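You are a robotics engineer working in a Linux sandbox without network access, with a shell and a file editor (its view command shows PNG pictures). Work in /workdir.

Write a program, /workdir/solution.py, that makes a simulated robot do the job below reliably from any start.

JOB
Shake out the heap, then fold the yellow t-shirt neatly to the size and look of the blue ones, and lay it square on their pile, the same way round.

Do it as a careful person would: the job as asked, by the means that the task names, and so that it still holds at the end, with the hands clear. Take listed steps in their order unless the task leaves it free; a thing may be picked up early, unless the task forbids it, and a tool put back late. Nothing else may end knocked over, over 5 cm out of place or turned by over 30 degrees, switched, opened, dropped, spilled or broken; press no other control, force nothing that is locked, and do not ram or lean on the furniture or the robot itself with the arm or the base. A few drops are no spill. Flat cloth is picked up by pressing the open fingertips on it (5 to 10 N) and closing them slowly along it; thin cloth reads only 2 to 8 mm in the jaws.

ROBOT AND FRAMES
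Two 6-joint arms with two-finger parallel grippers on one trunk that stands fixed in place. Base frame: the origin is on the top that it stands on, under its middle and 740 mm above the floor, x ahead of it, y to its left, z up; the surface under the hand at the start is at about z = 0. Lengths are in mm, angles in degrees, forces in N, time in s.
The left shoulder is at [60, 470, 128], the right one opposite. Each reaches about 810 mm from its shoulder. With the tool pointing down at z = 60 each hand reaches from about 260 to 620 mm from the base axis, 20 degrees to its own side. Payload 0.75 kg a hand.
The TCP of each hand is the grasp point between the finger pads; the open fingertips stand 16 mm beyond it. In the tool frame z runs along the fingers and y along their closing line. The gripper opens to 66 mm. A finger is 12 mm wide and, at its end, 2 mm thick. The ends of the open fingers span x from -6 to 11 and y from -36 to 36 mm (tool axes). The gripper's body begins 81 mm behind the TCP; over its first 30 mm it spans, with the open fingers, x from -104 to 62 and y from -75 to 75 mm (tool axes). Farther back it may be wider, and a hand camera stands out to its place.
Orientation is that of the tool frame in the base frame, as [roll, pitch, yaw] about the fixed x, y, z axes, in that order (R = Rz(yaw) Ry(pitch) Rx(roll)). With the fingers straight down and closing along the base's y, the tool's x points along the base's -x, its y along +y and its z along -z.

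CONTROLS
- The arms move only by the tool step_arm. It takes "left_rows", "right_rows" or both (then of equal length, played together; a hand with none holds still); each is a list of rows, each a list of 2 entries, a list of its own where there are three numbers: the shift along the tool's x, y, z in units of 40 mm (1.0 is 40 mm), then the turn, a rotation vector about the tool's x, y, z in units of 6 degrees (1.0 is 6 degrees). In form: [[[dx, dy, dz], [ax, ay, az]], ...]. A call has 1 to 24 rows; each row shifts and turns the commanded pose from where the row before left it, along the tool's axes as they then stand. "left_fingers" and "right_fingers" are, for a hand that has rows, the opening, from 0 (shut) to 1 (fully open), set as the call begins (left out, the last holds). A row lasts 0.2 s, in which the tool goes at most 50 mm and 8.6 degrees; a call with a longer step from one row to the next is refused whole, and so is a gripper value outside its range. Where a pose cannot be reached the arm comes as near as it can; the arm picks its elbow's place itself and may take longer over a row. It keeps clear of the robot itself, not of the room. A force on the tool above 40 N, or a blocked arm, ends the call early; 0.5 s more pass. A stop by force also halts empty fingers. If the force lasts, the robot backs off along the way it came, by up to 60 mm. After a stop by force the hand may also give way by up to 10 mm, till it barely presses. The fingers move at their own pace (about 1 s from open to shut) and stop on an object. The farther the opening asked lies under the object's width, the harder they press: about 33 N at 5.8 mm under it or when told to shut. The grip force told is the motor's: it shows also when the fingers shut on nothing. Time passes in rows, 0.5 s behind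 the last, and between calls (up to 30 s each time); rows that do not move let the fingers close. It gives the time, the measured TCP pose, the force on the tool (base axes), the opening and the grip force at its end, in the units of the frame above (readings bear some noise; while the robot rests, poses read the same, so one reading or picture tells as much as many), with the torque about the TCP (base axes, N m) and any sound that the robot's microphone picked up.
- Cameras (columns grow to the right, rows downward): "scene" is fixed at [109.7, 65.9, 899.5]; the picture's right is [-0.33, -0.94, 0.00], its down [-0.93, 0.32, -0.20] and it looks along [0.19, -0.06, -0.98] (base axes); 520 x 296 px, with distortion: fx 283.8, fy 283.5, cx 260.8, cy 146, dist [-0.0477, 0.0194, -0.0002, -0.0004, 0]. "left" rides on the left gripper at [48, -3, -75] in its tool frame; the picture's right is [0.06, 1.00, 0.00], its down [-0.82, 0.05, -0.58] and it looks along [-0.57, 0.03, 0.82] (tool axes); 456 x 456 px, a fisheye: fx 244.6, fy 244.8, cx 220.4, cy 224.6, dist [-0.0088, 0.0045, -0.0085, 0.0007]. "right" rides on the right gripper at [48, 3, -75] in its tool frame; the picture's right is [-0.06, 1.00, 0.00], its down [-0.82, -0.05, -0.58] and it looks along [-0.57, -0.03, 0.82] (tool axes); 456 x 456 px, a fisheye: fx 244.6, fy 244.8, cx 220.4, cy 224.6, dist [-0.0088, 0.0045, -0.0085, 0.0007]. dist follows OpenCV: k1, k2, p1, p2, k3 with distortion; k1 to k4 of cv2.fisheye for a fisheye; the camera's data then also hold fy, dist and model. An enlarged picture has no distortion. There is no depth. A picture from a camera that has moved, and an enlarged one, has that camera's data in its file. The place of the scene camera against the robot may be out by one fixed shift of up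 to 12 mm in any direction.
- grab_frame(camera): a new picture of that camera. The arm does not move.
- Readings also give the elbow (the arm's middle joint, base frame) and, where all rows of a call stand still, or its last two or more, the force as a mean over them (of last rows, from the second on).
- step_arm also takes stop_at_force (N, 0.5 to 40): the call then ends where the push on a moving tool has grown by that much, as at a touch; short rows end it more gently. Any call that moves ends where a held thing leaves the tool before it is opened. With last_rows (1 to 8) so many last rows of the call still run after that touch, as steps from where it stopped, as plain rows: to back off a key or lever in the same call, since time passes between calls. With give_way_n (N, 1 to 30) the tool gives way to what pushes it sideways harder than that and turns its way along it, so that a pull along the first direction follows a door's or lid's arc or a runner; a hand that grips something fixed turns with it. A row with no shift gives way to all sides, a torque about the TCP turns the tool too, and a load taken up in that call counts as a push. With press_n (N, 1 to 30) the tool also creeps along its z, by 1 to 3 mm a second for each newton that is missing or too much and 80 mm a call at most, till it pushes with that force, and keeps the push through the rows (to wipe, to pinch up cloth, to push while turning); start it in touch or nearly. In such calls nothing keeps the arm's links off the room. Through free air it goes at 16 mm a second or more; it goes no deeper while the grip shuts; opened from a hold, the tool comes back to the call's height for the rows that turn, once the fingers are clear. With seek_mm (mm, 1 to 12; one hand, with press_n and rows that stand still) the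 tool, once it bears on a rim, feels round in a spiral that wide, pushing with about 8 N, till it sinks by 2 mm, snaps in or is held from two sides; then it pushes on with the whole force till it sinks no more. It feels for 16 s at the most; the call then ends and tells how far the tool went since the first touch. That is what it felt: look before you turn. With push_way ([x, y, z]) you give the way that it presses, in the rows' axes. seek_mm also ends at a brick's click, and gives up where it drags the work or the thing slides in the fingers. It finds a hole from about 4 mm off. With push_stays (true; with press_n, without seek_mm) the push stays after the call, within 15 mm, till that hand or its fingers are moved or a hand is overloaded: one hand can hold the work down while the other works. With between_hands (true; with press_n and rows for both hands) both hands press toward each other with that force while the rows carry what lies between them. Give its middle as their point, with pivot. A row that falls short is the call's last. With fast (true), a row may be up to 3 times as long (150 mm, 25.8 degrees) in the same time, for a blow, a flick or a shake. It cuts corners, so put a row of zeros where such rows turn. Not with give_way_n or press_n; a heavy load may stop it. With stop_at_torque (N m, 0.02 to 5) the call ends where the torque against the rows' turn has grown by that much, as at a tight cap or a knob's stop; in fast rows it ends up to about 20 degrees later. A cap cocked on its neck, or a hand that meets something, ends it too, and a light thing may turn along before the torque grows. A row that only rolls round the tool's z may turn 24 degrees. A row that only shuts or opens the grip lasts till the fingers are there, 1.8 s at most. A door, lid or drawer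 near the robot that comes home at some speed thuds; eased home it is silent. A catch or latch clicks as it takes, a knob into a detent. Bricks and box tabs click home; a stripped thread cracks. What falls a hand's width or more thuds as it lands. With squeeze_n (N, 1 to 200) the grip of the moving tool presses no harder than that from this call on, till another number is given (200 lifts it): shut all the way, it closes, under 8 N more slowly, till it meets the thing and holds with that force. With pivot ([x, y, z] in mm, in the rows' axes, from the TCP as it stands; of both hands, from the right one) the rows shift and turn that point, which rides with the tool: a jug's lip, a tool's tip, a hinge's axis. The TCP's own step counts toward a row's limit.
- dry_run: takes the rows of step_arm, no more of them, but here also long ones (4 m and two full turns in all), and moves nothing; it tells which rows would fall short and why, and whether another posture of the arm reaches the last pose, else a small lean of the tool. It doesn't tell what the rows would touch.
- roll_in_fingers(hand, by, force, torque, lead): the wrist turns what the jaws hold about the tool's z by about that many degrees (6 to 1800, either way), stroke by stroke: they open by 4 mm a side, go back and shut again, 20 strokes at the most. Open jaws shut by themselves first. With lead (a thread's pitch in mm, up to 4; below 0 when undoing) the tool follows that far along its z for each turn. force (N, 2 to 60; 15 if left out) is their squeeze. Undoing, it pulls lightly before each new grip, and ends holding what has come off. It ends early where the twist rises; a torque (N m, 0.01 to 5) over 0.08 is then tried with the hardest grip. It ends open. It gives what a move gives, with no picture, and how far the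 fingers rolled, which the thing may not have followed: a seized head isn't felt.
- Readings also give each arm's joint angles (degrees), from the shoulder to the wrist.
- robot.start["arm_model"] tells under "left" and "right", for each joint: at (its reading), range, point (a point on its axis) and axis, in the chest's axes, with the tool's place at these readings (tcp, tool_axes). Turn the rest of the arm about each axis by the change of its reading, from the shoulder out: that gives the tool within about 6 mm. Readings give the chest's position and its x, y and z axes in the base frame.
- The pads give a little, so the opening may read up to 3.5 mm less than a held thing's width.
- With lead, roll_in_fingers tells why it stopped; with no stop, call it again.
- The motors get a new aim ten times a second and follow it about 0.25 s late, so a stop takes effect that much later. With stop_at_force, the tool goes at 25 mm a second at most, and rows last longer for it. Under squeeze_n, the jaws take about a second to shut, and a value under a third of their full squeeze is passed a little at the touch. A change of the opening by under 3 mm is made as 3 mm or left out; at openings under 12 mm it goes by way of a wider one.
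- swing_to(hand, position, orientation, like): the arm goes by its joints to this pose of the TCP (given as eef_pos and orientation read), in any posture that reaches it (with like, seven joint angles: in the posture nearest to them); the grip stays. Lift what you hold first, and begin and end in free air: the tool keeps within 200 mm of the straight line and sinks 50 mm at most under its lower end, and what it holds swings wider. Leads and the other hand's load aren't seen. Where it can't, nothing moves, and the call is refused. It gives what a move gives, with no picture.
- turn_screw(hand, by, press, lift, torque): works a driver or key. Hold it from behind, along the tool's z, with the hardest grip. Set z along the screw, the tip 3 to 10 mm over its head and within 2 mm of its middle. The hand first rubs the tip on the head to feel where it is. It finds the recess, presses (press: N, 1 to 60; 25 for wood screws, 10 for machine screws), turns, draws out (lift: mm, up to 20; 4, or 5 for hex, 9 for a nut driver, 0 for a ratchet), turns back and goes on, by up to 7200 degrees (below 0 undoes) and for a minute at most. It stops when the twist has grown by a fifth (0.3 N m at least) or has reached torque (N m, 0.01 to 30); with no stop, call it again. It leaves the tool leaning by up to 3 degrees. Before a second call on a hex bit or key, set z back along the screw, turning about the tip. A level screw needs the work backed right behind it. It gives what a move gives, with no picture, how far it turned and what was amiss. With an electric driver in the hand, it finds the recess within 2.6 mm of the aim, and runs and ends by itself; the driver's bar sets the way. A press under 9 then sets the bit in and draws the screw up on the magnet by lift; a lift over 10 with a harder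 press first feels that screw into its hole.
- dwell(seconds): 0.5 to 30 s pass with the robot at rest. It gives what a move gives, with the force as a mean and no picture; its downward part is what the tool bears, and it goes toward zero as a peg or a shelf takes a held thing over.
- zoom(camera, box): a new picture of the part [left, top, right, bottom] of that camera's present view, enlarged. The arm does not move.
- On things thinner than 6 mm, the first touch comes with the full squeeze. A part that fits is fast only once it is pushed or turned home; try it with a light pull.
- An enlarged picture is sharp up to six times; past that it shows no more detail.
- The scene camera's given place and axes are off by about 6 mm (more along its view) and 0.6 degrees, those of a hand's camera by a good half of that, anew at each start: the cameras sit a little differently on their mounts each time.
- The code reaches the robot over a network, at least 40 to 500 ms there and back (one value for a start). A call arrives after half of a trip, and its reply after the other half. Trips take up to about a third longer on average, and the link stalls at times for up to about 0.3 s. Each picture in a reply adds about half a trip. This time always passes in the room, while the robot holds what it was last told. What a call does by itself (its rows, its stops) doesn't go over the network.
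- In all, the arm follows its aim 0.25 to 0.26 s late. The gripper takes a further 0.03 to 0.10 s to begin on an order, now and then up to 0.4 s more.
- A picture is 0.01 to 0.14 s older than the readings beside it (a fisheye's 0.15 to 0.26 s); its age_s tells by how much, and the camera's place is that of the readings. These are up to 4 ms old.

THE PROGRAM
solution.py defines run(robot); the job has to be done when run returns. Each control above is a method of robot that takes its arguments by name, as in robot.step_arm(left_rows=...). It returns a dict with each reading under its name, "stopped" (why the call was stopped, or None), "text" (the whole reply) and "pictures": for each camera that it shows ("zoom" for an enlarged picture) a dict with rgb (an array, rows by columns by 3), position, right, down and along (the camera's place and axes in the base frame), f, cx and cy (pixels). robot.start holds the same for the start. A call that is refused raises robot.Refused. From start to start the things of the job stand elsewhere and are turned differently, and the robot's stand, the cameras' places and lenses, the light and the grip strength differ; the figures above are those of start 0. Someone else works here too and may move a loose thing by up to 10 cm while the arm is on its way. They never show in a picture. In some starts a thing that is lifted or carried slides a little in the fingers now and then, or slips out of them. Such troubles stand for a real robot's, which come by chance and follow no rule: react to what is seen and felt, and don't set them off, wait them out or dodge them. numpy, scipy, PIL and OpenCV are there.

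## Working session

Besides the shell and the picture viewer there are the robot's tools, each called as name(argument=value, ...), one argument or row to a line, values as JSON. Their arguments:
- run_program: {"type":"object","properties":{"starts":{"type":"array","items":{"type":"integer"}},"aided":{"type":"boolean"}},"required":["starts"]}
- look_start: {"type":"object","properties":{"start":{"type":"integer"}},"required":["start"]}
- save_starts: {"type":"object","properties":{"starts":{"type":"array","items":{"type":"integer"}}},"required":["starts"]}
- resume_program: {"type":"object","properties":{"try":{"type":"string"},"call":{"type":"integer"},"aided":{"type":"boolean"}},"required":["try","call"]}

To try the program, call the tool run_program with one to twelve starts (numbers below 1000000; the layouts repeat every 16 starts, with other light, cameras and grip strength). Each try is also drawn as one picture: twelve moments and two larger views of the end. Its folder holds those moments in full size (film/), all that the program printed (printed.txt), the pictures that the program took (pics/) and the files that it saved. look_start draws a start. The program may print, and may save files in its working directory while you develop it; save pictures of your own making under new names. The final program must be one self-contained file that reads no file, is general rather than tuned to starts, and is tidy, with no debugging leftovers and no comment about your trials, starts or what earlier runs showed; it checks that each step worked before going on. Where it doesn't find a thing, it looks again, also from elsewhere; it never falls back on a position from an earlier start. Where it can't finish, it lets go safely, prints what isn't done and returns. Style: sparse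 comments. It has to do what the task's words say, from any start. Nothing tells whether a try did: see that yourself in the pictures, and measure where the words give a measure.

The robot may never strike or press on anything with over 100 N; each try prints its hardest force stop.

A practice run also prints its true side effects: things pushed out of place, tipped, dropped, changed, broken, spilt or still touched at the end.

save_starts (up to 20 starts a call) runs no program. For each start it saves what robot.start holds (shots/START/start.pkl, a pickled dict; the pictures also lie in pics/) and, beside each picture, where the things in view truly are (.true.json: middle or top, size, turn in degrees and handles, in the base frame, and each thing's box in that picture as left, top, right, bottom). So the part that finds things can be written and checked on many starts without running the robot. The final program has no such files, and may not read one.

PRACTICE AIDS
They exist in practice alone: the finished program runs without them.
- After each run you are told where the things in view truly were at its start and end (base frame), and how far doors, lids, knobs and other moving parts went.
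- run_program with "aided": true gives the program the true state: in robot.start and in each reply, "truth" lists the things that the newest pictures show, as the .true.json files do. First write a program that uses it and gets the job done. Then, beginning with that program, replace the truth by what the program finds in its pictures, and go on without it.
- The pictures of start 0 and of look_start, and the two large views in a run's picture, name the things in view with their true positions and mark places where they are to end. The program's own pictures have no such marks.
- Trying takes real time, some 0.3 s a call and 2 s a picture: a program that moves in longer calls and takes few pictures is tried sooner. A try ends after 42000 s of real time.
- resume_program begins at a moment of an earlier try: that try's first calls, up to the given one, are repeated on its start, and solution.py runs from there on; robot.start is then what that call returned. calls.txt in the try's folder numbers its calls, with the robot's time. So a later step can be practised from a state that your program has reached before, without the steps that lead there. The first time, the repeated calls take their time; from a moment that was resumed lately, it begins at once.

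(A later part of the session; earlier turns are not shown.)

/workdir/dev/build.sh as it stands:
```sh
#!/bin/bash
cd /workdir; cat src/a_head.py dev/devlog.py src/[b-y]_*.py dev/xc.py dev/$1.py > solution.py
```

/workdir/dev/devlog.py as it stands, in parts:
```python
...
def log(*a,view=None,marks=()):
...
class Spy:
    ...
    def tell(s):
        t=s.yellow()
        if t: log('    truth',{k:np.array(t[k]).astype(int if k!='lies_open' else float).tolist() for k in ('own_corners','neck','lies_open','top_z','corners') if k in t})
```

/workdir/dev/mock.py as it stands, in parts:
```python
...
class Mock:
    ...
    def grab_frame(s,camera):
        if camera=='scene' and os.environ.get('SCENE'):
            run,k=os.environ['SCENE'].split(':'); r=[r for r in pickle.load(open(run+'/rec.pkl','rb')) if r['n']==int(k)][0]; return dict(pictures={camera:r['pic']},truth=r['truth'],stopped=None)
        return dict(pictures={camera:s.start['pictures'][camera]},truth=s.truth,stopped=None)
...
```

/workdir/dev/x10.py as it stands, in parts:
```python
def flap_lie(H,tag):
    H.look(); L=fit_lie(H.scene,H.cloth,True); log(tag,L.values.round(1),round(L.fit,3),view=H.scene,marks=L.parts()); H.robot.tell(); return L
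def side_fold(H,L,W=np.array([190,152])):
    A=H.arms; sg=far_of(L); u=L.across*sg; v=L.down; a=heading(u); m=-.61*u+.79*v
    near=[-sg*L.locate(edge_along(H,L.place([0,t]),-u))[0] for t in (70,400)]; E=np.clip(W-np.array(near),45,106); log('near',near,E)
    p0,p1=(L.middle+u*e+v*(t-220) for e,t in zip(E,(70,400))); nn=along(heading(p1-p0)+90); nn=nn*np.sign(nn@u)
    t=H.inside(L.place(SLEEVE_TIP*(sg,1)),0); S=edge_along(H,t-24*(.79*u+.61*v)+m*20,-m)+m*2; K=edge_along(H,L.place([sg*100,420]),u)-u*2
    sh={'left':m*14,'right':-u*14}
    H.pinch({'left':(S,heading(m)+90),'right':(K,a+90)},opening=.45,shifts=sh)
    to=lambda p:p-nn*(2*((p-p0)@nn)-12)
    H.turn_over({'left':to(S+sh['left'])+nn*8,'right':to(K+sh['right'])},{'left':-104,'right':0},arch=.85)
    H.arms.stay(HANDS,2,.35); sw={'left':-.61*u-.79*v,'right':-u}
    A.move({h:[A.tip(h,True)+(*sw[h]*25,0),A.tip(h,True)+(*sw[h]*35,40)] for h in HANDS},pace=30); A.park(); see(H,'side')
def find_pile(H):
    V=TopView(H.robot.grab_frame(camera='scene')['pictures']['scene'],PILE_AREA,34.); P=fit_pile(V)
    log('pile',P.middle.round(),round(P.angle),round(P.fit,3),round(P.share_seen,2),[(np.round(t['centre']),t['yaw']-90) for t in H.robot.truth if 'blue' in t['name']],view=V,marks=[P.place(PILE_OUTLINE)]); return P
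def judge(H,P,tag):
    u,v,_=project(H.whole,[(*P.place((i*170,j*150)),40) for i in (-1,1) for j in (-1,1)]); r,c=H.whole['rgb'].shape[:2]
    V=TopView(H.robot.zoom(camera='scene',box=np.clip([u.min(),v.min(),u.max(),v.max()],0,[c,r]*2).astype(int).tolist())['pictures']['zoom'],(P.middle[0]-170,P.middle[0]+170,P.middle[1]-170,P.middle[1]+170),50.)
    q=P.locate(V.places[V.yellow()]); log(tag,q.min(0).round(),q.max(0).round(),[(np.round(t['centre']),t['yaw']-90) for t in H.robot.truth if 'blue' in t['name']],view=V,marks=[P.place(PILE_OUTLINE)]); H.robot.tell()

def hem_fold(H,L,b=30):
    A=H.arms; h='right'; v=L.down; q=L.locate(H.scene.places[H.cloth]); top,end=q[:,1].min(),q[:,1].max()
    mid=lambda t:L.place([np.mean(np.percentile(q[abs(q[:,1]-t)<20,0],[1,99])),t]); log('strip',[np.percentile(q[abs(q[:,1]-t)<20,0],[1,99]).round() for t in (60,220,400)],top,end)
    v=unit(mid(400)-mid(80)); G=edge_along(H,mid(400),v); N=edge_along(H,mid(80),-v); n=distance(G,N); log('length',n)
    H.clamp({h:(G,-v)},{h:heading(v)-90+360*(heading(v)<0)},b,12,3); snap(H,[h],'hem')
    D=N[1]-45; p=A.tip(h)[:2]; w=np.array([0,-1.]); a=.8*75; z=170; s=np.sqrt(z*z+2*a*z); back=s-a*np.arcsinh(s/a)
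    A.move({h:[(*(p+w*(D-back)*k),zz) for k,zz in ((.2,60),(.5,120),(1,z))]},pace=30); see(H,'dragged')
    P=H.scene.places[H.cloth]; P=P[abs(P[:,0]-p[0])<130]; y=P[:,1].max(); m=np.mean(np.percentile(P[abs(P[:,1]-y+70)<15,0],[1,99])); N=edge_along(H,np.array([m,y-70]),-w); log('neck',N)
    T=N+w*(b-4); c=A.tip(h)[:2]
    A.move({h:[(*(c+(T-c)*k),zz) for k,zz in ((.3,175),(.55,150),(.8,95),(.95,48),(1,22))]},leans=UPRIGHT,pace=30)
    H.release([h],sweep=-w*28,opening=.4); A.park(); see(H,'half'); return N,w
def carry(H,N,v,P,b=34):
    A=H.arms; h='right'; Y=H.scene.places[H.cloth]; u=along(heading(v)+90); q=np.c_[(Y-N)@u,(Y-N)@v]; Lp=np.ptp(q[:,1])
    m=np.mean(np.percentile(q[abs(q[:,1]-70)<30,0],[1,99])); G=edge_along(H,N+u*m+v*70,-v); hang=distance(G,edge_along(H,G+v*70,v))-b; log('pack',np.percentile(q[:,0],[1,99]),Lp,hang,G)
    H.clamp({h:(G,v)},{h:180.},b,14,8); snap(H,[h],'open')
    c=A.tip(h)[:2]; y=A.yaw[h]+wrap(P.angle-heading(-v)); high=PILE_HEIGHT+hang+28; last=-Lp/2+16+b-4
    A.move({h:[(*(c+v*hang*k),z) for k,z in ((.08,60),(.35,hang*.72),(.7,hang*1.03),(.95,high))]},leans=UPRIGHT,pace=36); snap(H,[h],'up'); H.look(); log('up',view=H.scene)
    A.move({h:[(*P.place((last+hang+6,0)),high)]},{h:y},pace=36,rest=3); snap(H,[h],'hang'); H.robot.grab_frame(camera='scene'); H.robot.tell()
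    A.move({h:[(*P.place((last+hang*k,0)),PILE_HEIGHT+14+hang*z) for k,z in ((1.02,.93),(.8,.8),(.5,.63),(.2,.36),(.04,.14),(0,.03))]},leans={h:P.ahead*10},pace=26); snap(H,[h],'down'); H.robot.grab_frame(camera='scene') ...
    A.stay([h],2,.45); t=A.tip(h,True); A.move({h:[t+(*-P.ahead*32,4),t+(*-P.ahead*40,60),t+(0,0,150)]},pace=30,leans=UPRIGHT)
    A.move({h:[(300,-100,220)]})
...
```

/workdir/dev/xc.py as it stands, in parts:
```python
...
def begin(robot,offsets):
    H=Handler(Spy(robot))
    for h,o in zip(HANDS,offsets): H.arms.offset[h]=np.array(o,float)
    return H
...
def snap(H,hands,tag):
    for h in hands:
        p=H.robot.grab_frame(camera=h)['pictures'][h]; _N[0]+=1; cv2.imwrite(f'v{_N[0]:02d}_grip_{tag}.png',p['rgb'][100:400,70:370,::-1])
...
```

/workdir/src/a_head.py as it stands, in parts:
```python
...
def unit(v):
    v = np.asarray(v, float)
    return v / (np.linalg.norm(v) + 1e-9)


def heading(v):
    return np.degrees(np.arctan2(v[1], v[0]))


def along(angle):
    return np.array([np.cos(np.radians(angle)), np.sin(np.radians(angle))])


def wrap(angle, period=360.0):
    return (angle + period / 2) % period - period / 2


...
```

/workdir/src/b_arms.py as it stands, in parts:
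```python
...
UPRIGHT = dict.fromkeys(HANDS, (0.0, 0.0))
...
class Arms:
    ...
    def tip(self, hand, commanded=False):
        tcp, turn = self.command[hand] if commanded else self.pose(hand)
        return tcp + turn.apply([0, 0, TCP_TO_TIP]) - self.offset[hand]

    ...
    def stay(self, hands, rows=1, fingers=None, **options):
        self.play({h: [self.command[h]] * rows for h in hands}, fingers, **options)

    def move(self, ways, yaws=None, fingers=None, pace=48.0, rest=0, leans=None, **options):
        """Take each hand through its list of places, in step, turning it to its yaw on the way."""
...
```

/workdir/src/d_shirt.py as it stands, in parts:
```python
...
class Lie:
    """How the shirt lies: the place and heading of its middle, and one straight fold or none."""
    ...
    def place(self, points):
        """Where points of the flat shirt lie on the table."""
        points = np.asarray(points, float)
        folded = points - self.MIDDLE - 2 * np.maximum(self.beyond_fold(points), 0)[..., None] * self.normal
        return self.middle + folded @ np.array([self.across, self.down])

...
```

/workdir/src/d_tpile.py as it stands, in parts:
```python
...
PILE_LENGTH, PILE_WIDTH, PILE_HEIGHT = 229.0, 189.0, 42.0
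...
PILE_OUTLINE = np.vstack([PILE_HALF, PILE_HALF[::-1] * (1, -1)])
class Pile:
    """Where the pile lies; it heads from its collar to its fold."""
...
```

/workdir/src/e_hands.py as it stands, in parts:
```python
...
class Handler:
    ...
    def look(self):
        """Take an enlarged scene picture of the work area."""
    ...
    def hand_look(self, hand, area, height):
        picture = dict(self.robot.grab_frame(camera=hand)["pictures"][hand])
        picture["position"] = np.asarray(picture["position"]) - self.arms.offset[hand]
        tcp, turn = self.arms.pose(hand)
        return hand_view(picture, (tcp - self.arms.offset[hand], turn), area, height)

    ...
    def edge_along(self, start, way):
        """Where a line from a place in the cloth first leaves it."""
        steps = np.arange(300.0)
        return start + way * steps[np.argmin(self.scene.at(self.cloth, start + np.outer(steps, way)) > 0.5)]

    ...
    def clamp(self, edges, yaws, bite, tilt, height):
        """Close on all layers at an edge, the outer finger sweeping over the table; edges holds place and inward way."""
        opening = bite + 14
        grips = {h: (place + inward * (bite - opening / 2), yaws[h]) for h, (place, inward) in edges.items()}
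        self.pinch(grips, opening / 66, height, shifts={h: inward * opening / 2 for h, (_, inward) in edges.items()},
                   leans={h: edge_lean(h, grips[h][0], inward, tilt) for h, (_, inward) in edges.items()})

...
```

View /workdir/tmp/m.png

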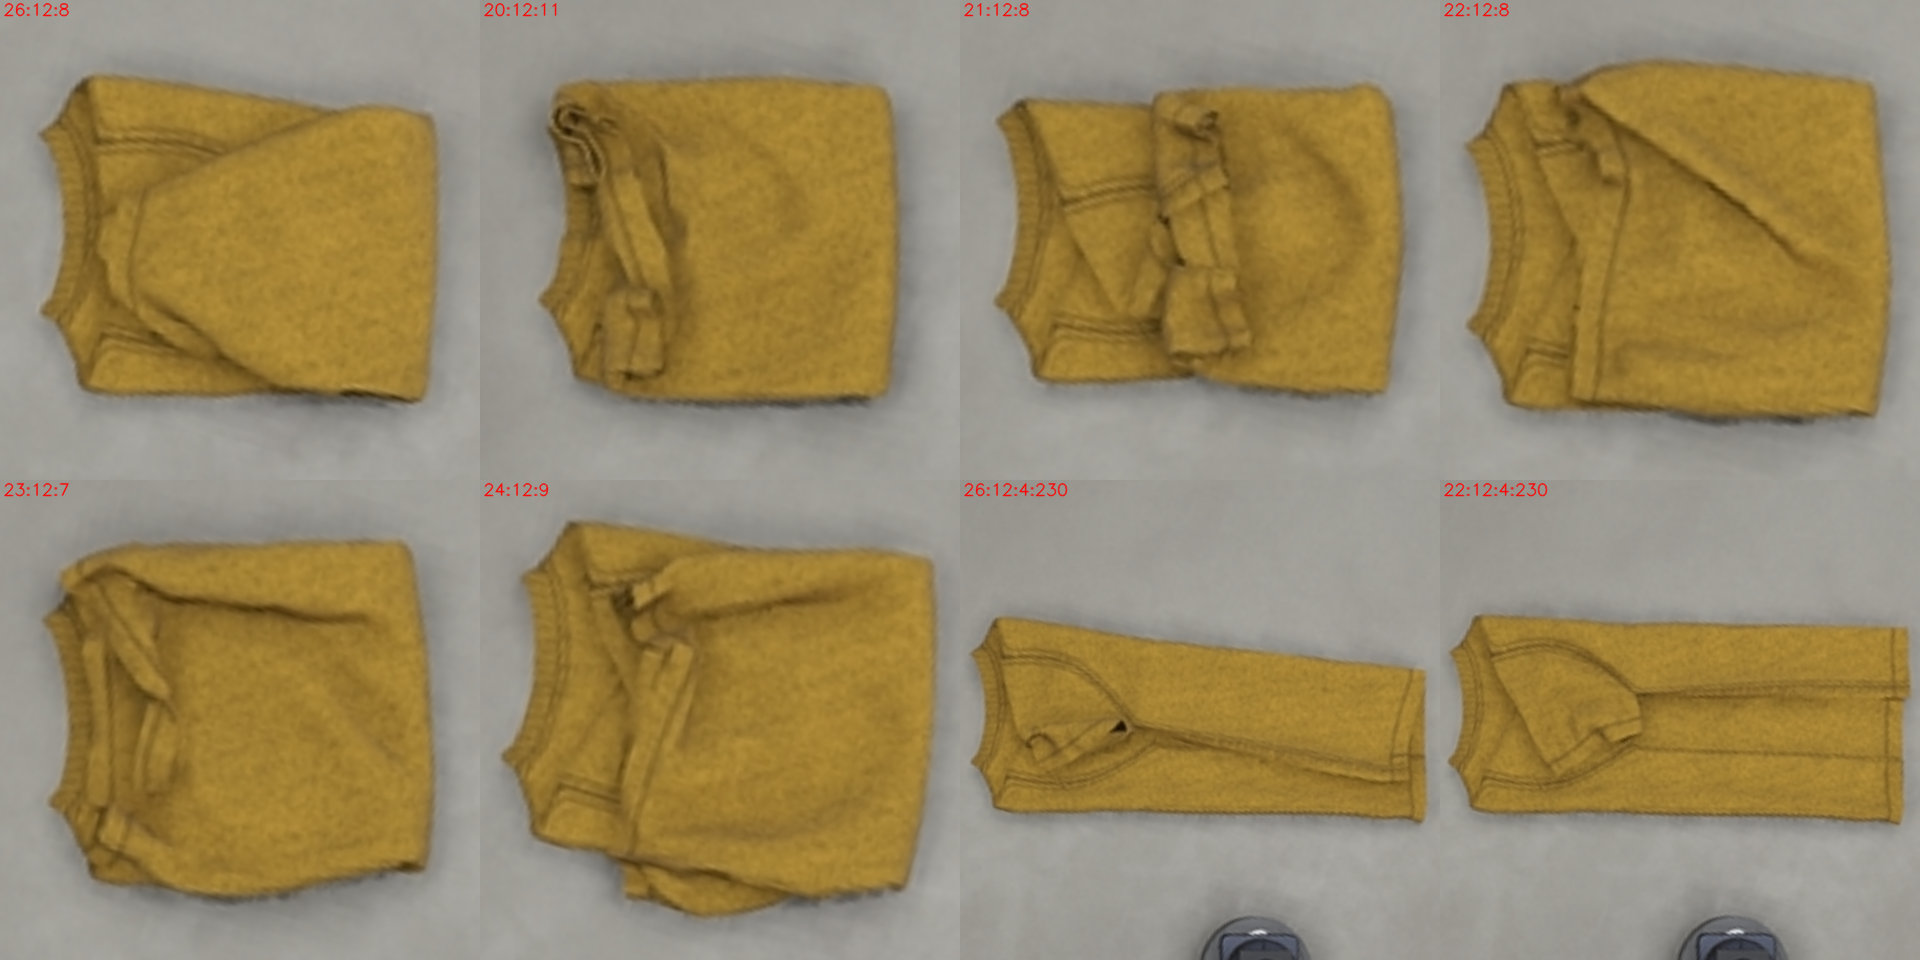

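```bash
cd /workdir; python3 - <<'E'
x=open('dev/x10.py').read()
x=x.replace('[190,152]','[198,156]').replace('45,106','45,108').replace("D=N[1]-45","D=N[1]-75").replace("z=170","z=185")
i=x.index('def carry'); 
x=x[:i]+'''def side_view(H,P,tag):
    A=H.arms; A.move({'right':[A.tip('right')+(0,0,30),(*P.place((10,0)),230)]},{'right':P.angle},fingers=1.,rest=1,leans=UPRIGHT)
    A.move({'right':[(*P.place((-105,0)),250)]},rest=1)
    log(tag,view=H.hand_look('right',(P.middle[0]-170,P.middle[0]+170,P.middle[1]-170,P.middle[1]+170),55),marks=[P.place(PILE_OUTLINE)]); H.robot.tell()
def lay(H,P,hang,first):
    A=H.arms; h='right'; path=((-20,1.05),(-14,.97),(39,.92),(86,.78),(140,.52),(186,.2),(203,0.03))
    A.move({h:[(*P.place((-114+s*hang/203,0)),PILE_HEIGHT+8+hang*z) for s,z in path[first:]]},leans={h:-P.ahead*15},pace=26); snap(H,[h],'down'); H.robot.grab_frame(camera='scene'); H.robot.tell()
    A.stay([h],2,.45); t=A.tip(h,True); A.move({h:[t+(*P.ahead*28,4),t+(*P.ahead*36,60),t+(0,0,150)]},pace=30,leans=UPRIGHT)
def carry(H,N,v,P,b=30):
    A=H.arms; h='right'; Y=H.scene.places[H.cloth]; u=along(heading(v)+90); q=np.c_[(Y-N)@u,(Y-N)@v]; Lp=np.ptp(q[:,1])
    mid=lambda t:N+u*np.mean(np.percentile(q[abs(q[:,1]-t)<20,0],[1,99]))+v*t
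    v=unit(mid(180)-mid(50)); G=edge_along(H,mid(180),v); hang=Lp-b+4; log('pack',np.percentile(q[:,0],[1,99]),Lp,hang,G,v)
    H.clamp({h:(G,-v)},{h:heading(v)+270},b,14,8); snap(H,[h],'fold')
    c=A.tip(h)[:2]; y=A.yaw[h]+wrap(P.angle+180-heading(v)); high=PILE_HEIGHT+hang+25
    A.move({h:[(*(c-v*hang*k),z) for k,z in ((.04,60),(.2,hang*.7),(.5,hang*.98),(.6,high))]},leans=UPRIGHT,pace=36); snap(H,[h],'up'); H.look(); log('up',view=H.scene)
    A.move({h:[(*P.place((-134,0)),high)]},{h:y},pace=36,rest=3); snap(H,[h],'hang'); H.robot.grab_frame(camera='scene'); H.robot.tell()
    lay(H,P,hang,0); side_view(H,P,'laid1'); A.move({h:[(200,-560,300)]}); judge(H,P,'laid')
def run(robot):
    H=begin(robot,[(0,3,3.9),(9,-5,2.6)]); A=H.arms
    L=flap_lie(H,'one'); side_fold(H,L); L=Lie(*L.values[:3]); N,v=hem_fold(H,L); P=find_pile(H); P=Pile(321,-370,P.angle)
    carry(H,N,v,P)
'''
open('dev/x11.py','w').write(x)
E
dev/build.sh x11; SCENE=/workdir/runs/021_start12:1 python3 dev/mock.py 12 22:12:1 26:12:4 26:12:7 26:12:8 ; cut -c1-200 tmp/mock_start12/log.txt | grep -v truth | tail -32
```

```text
mock done 29 calls 66 s; cpu 1.0
length 424.41275752027207
  [14 t=21.1 +0] 19r  R[ 199 -168   54] F[0 0 0] w44.0 g0.0 
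<v05> sight right [ 210. -161.] [0. 0.] 1.0 [ 9.  -5.   1.3]
  [16 t=22.2 +0] 2r  R[ 219 -170   27] F[0 0 0] w44.0 g0.0 
  [17 t=23.7 +0] 4r P R[ 219 -170   16] F[ 0  0 11] w44.0 g0.0 
  [18 t=25.4 +0] 5r P R[ 220 -148   16] F[ 0  0 11] w3.5 g0.0 
  [20 t=27.5 +0] 7r  R[ 220 -214  202] F[0 0 0] w3.5 g0.0 
<v07> dragged area 669
neck [222.  91.]
  [22 t=30.6 +0] 12r  R[231  60  39] F[0 0 0] w3.5 g0.0 
  [23 t=31.7 +0] 2r  R[231  60  39] F[0 0 0] w26.400000000000002 g0.0 
  [24 t=33.0 +0] 3r  R[230  97  79] F[0 0 0] w26.400000000000002 g0.0 
  [25 t=37.5 +0] 19r  R[ 279 -505  227] F[0 0 0] w26.400000000000002 g0.0 
<v08> half area 380
<v09> pile [ 314. -380.] -18 0.964 0.96 [(array([ 323., -369.,   31.]), -18.0), (array([ 313., -370.,   10.]), -21.0)]
pack [-88.  88.] 228.0 202.0 [ 202.1627458  -117.60538081] [-0.06142227 -0.99811187]
  [28 t=42.0 +0] 19r  R[ 191 -117   59] F[0 0 0] w44.0 g0.0 
<v10> sight right [ 203. -110.] [0. 0.] 1.0 [ 9.  -5.   1.3]
  [30 t=43.1 +0] 2r  R[ 211 -118   28] F[0 0 0] w44.0 g0.0 
  [31 t=44.6 +0] 4r P R[ 211 -118   16] F[ 0  0 11] w44.0 g0.0 
  [32 t=46.3 +0] 5r P R[213 -97  16] F[ 0  0 11] w3.5 g0.0 
  [34 t=48.8 +0] 9r  R[219  24 286] F[0 0 0] w3.5 g0.0 
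<v13> up
  [37 t=52.9 +0] 17r  R[ 203 -333  286] F[0 0 0] w3.5 g0.0 
  [40 t=56.2 +0] 13r  R[ 418 -404   73] F[0 0 0] w3.5 g0.0 
  [43 t=57.3 +0] 2r  R[ 418 -404   73] F[0 0 0] w29.7 g0.0 
  [44 t=59.4 +0] 7r  R[ 414 -402  223] F[0 0 0] w29.7 g0.0 
  [45 t=62.5 +0] 12r  R[ 340 -378  247] F[0 0 0] w66.0 g0.0 
  [46 t=64.0 +0] 4r  R[ 230 -342  267] F[0 0 0] w66.0 g0.0 
<v16> laid1
  [48 t=65.7 +0] 5r  R[ 209 -565  317] F[0 0 0] w66.0 g0.0 
<v17> laid [ -0. -24.] [30. -4.] [(array([ 323., -369.,   31.]), -18.0), (array([ 313., -370.,   10.]), -21.0)]
```

resume_program(
  try="runs/018_start12",
  call=110,
  aided=true,
)

```text
start 12: the program ran to its end; ended at 316 s after 53 calls; force stops 0; side effects: none; picture: runs/027_start12/film.png
truly, at the start (base frame, mm): yellow t-shirt middle [224.0, 17.0, 32.0], its own corners (two of the hem, then the upper outer ends) [[220.0, 96.0, 1.0], [228.0, 24.0, 1.0], [126.0, -32.0, 1.0], [301.0, 72.0, 1.0]], the middle of its top edge [202.0, -67.0, 5.0], 21% lying open; folded blue t-shirt middle [323.0, -369.0, 31.0], turned 72.0 degrees; folded blue t-shirt middle [313.0, -370.0, 10.0], turned 69.0 degrees
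truly, at the end (base frame, mm): yellow t-shirt middle [336.0, -385.0, 59.0], its own corners (two of the hem, then the upper outer ends) [[362.0, -373.0, 56.0], [299.0, -326.0, 45.0], [257.0, -383.0, 55.0], [277.0, -352.0, 47.0]], the middle of its top edge [219.0, -322.0, 58.0], 26% lying open; folded blue t-shirt middle [323.0, -369.0, 31.0], turned 72.0 degrees; folded blue t-shirt middle [313.0, -370.0, 10.0], turned 69.0 degrees
```

```bash
cd /workdir; cut -c1-260 runs/027_start12/log.txt | sed -n 14,90p; python3 dev/vs.py 27 all 'side|half|laid|end|pile|grip|drag|up' 330
```

```text
  [13 t=248.5 +4] 14r  L[268 498 183] F[-4  0 -2] w22.8 g0.1 R[ 269 -506  224] F[-3  2 -4] w23.0 g0.0 
<v04> side area 725
    truth {'own_corners': [[194, -143, 17], [201, -164, 11], [286, 168, 10], [209, 191, 11]], 'neck': [252, 257, 2], 'lies_open': 0.49, 'top_z': 35, 'corners': [[346, 242, 7], [156, 248, 5], [138, -163, 5], [287, -165, 10]]}
strip [array([-105.,   89.]), array([-80.,  87.]), array([-59.,  88.])] 5.836317366197534 442.9164979752773
length 426.70246633748604
  [15 t=253.8 +4] 19r  R[ 192 -174   57] F[0 0 2] w44.0 g0.1 
<v05> sight right [ 210. -163.] [ 0. -4.] 0.996 [ 7.  -7.   2.7]
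  [17 t=255.6 +3] 2r  R[ 212 -172   27] F[-2 -3  1] w44.0 g0.0 
  [18 t=257.3 +10] 4r P R[ 213 -170   22] F[-1 -3  1] w44.0 g0.1 
  [19 t=258.7 +13] 3r P R[ 214 -170   20] F[-2 -4  6] w44.2 g0.7 
  [20 t=260.6 +18] 5r P R[ 218 -150   18] F[-2 -4  4] w2.0 g33.1 
  [22 t=263.4 +24] 7r  R[ 216 -216  193] F[ 0  0 -5] w2.0 g33.2 
<v07> dragged area 724
    truth {'own_corners': [[190, -186, 166], [190, -205, 182], [275, 40, 10], [197, 60, 12]], 'neck': [238, 127, 2], 'lies_open': 0.41, 'top_z': 185, 'corners': [[274, -233, 160], [332, 116, 7], [142, 116, 5], [179, -245, 146]]}
neck [228.63 123.  ]
  [24 t=267.6 +34] 13r  R[238  90  35] F[ -3 -14   0] w2.1 g33.3 
  [25 t=269.1 +17] 2r  R[238  94  36] F[0 0 2] w26.1 g0.0 
  [26 t=270.6 +12] 3r  R[236 126  55] F[ 1  1 -3] w26.1 g0.0 
  [27 t=275.3 +4] 19r  R[ 274 -499  222] F[-2  1 -3] w26.1 g0.0 
<v08> half area 409
    truth {'own_corners': [[178, -23, 10], [211, 42, 17], [275, 48, 10], [197, 69, 11]], 'neck': [238, 134, 2], 'lies_open': 0.28, 'top_z': 46, 'corners': [[303, -87, 20], [332, 123, 6], [142, 124, 5], [138, -77, 15]]}
<v09> pile [ 315. -380.] -19 0.963 0.95 [(array([ 323., -369.,   31.]), -18.0), (array([ 313., -370.,   10.]), -21.0)]
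pack [-92.63  93.37] 234.0 208.0 [210.4895837  -89.66953361] [-0.05568271 -0.99844851]
  [30 t=281.2 +3] 19r  R[199 -85  60] F[0 1 2] w44.1 g0.0 
<v10> sight right [211. -82.] [-2. -2.] 0.98 [ 7.  -3.   2.7]
  [32 t=283.1 +4] 2r  R[217 -85  30] F[-1  1  3] w44.1 g0.0 
  [33 t=284.7 +14] 4r P R[217 -84  24] F[-1  0  2] w44.1 g0.0 
  [34 t=286.2 +16] 3r P R[218 -84  20] F[0 0 3] w44.1 g0.6 
  [35 t=287.7 +14] 3r P R[218 -83  20] F[-1 -3  8] w44.3 g0.5 
  [36 t=289.6 +25] 5r P R[221 -63  21] F[-2 -6  8] w6.3 g19.8 
  [38 t=293.0 +42] 9r  R[224  66 270] F[ 5 12  4] w6.0 g19.3 
<v13> up
  [41 t=298.4 +56] 17r  R[ 204 -321  290] F[2 4 3] w4.6 g32.8 
    truth {'own_corners': [[215, -304, 192], [207, -340, 134], [154, -338, 125], [215, -332, 110]], 'neck': [170, -301, 61], 'lies_open': 0.1, 'top_z': 296, 'corners': [[266, -326, 147], [197, -247, 250], [131, -377, 82], [203, -407, 263]]}
  [44 t=303.1 +47] 13r  R[ 418 -397   72] F[-8  0  2] w4.6 g33.2 
    truth {'own_corners': [[362, -372, 54], [298, -327, 45], [258, -381, 58], [275, -352, 47]], 'neck': [221, -319, 59], 'lies_open': 0.25, 'top_z': 84, 'corners': [[439, -347, 47], [265, -261, 43], [190, -408, 43], [415, -481, 59]]}
  [47 t=305.8 +23] 2r  R[ 419 -396   70] F[-6 -1  0] w29.5 g0.0 
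  [48 t=308.1 +20] 7r  R[ 418 -400  212] F[ 0  0 -2] w29.6 g0.1 
  [49 t=311.4 +2] 12r  R[ 339 -373  245] F[6 0 3] w65.6 g0.1 
  [50 t=313.1 +1] 4r  R[ 233 -335  266] F[3 1 2] w65.6 g0.1 
<v16> laid1
    truth {'own_corners': [[362, -373, 56], [299, -326, 45], [257, -383, 55], [277, -352, 47]], 'neck': [219, -322, 58], 'lies_open': 0.26, 'top_z': 88, 'corners': [[440, -344, 68], [265, -259, 43], [188, -408, 42], [419, -484, 52]]}
  [52 t=315.6 +2] 5r  R[ 210 -558  314] F[-2  3 -4] w65.6 g0.2 
<v17> laid [-134. -104.] [94. 79.] [(array([ 323., -369.,   31.]), -18.0), (array([ 313., -370.,   10.]), -21.0)]
    truth {'own_corners': [[362, -373, 56], [299, -326, 45], [257, -383, 55], [277, -352, 47]], 'neck': [219, -322, 58], 'lies_open': 0.26, 'top_z': 88, 'corners': [[440, -344, 68], [265, -259, 43], [188, -408, 42], [419, -484, 52]]}
(996, 1859, 3)
```

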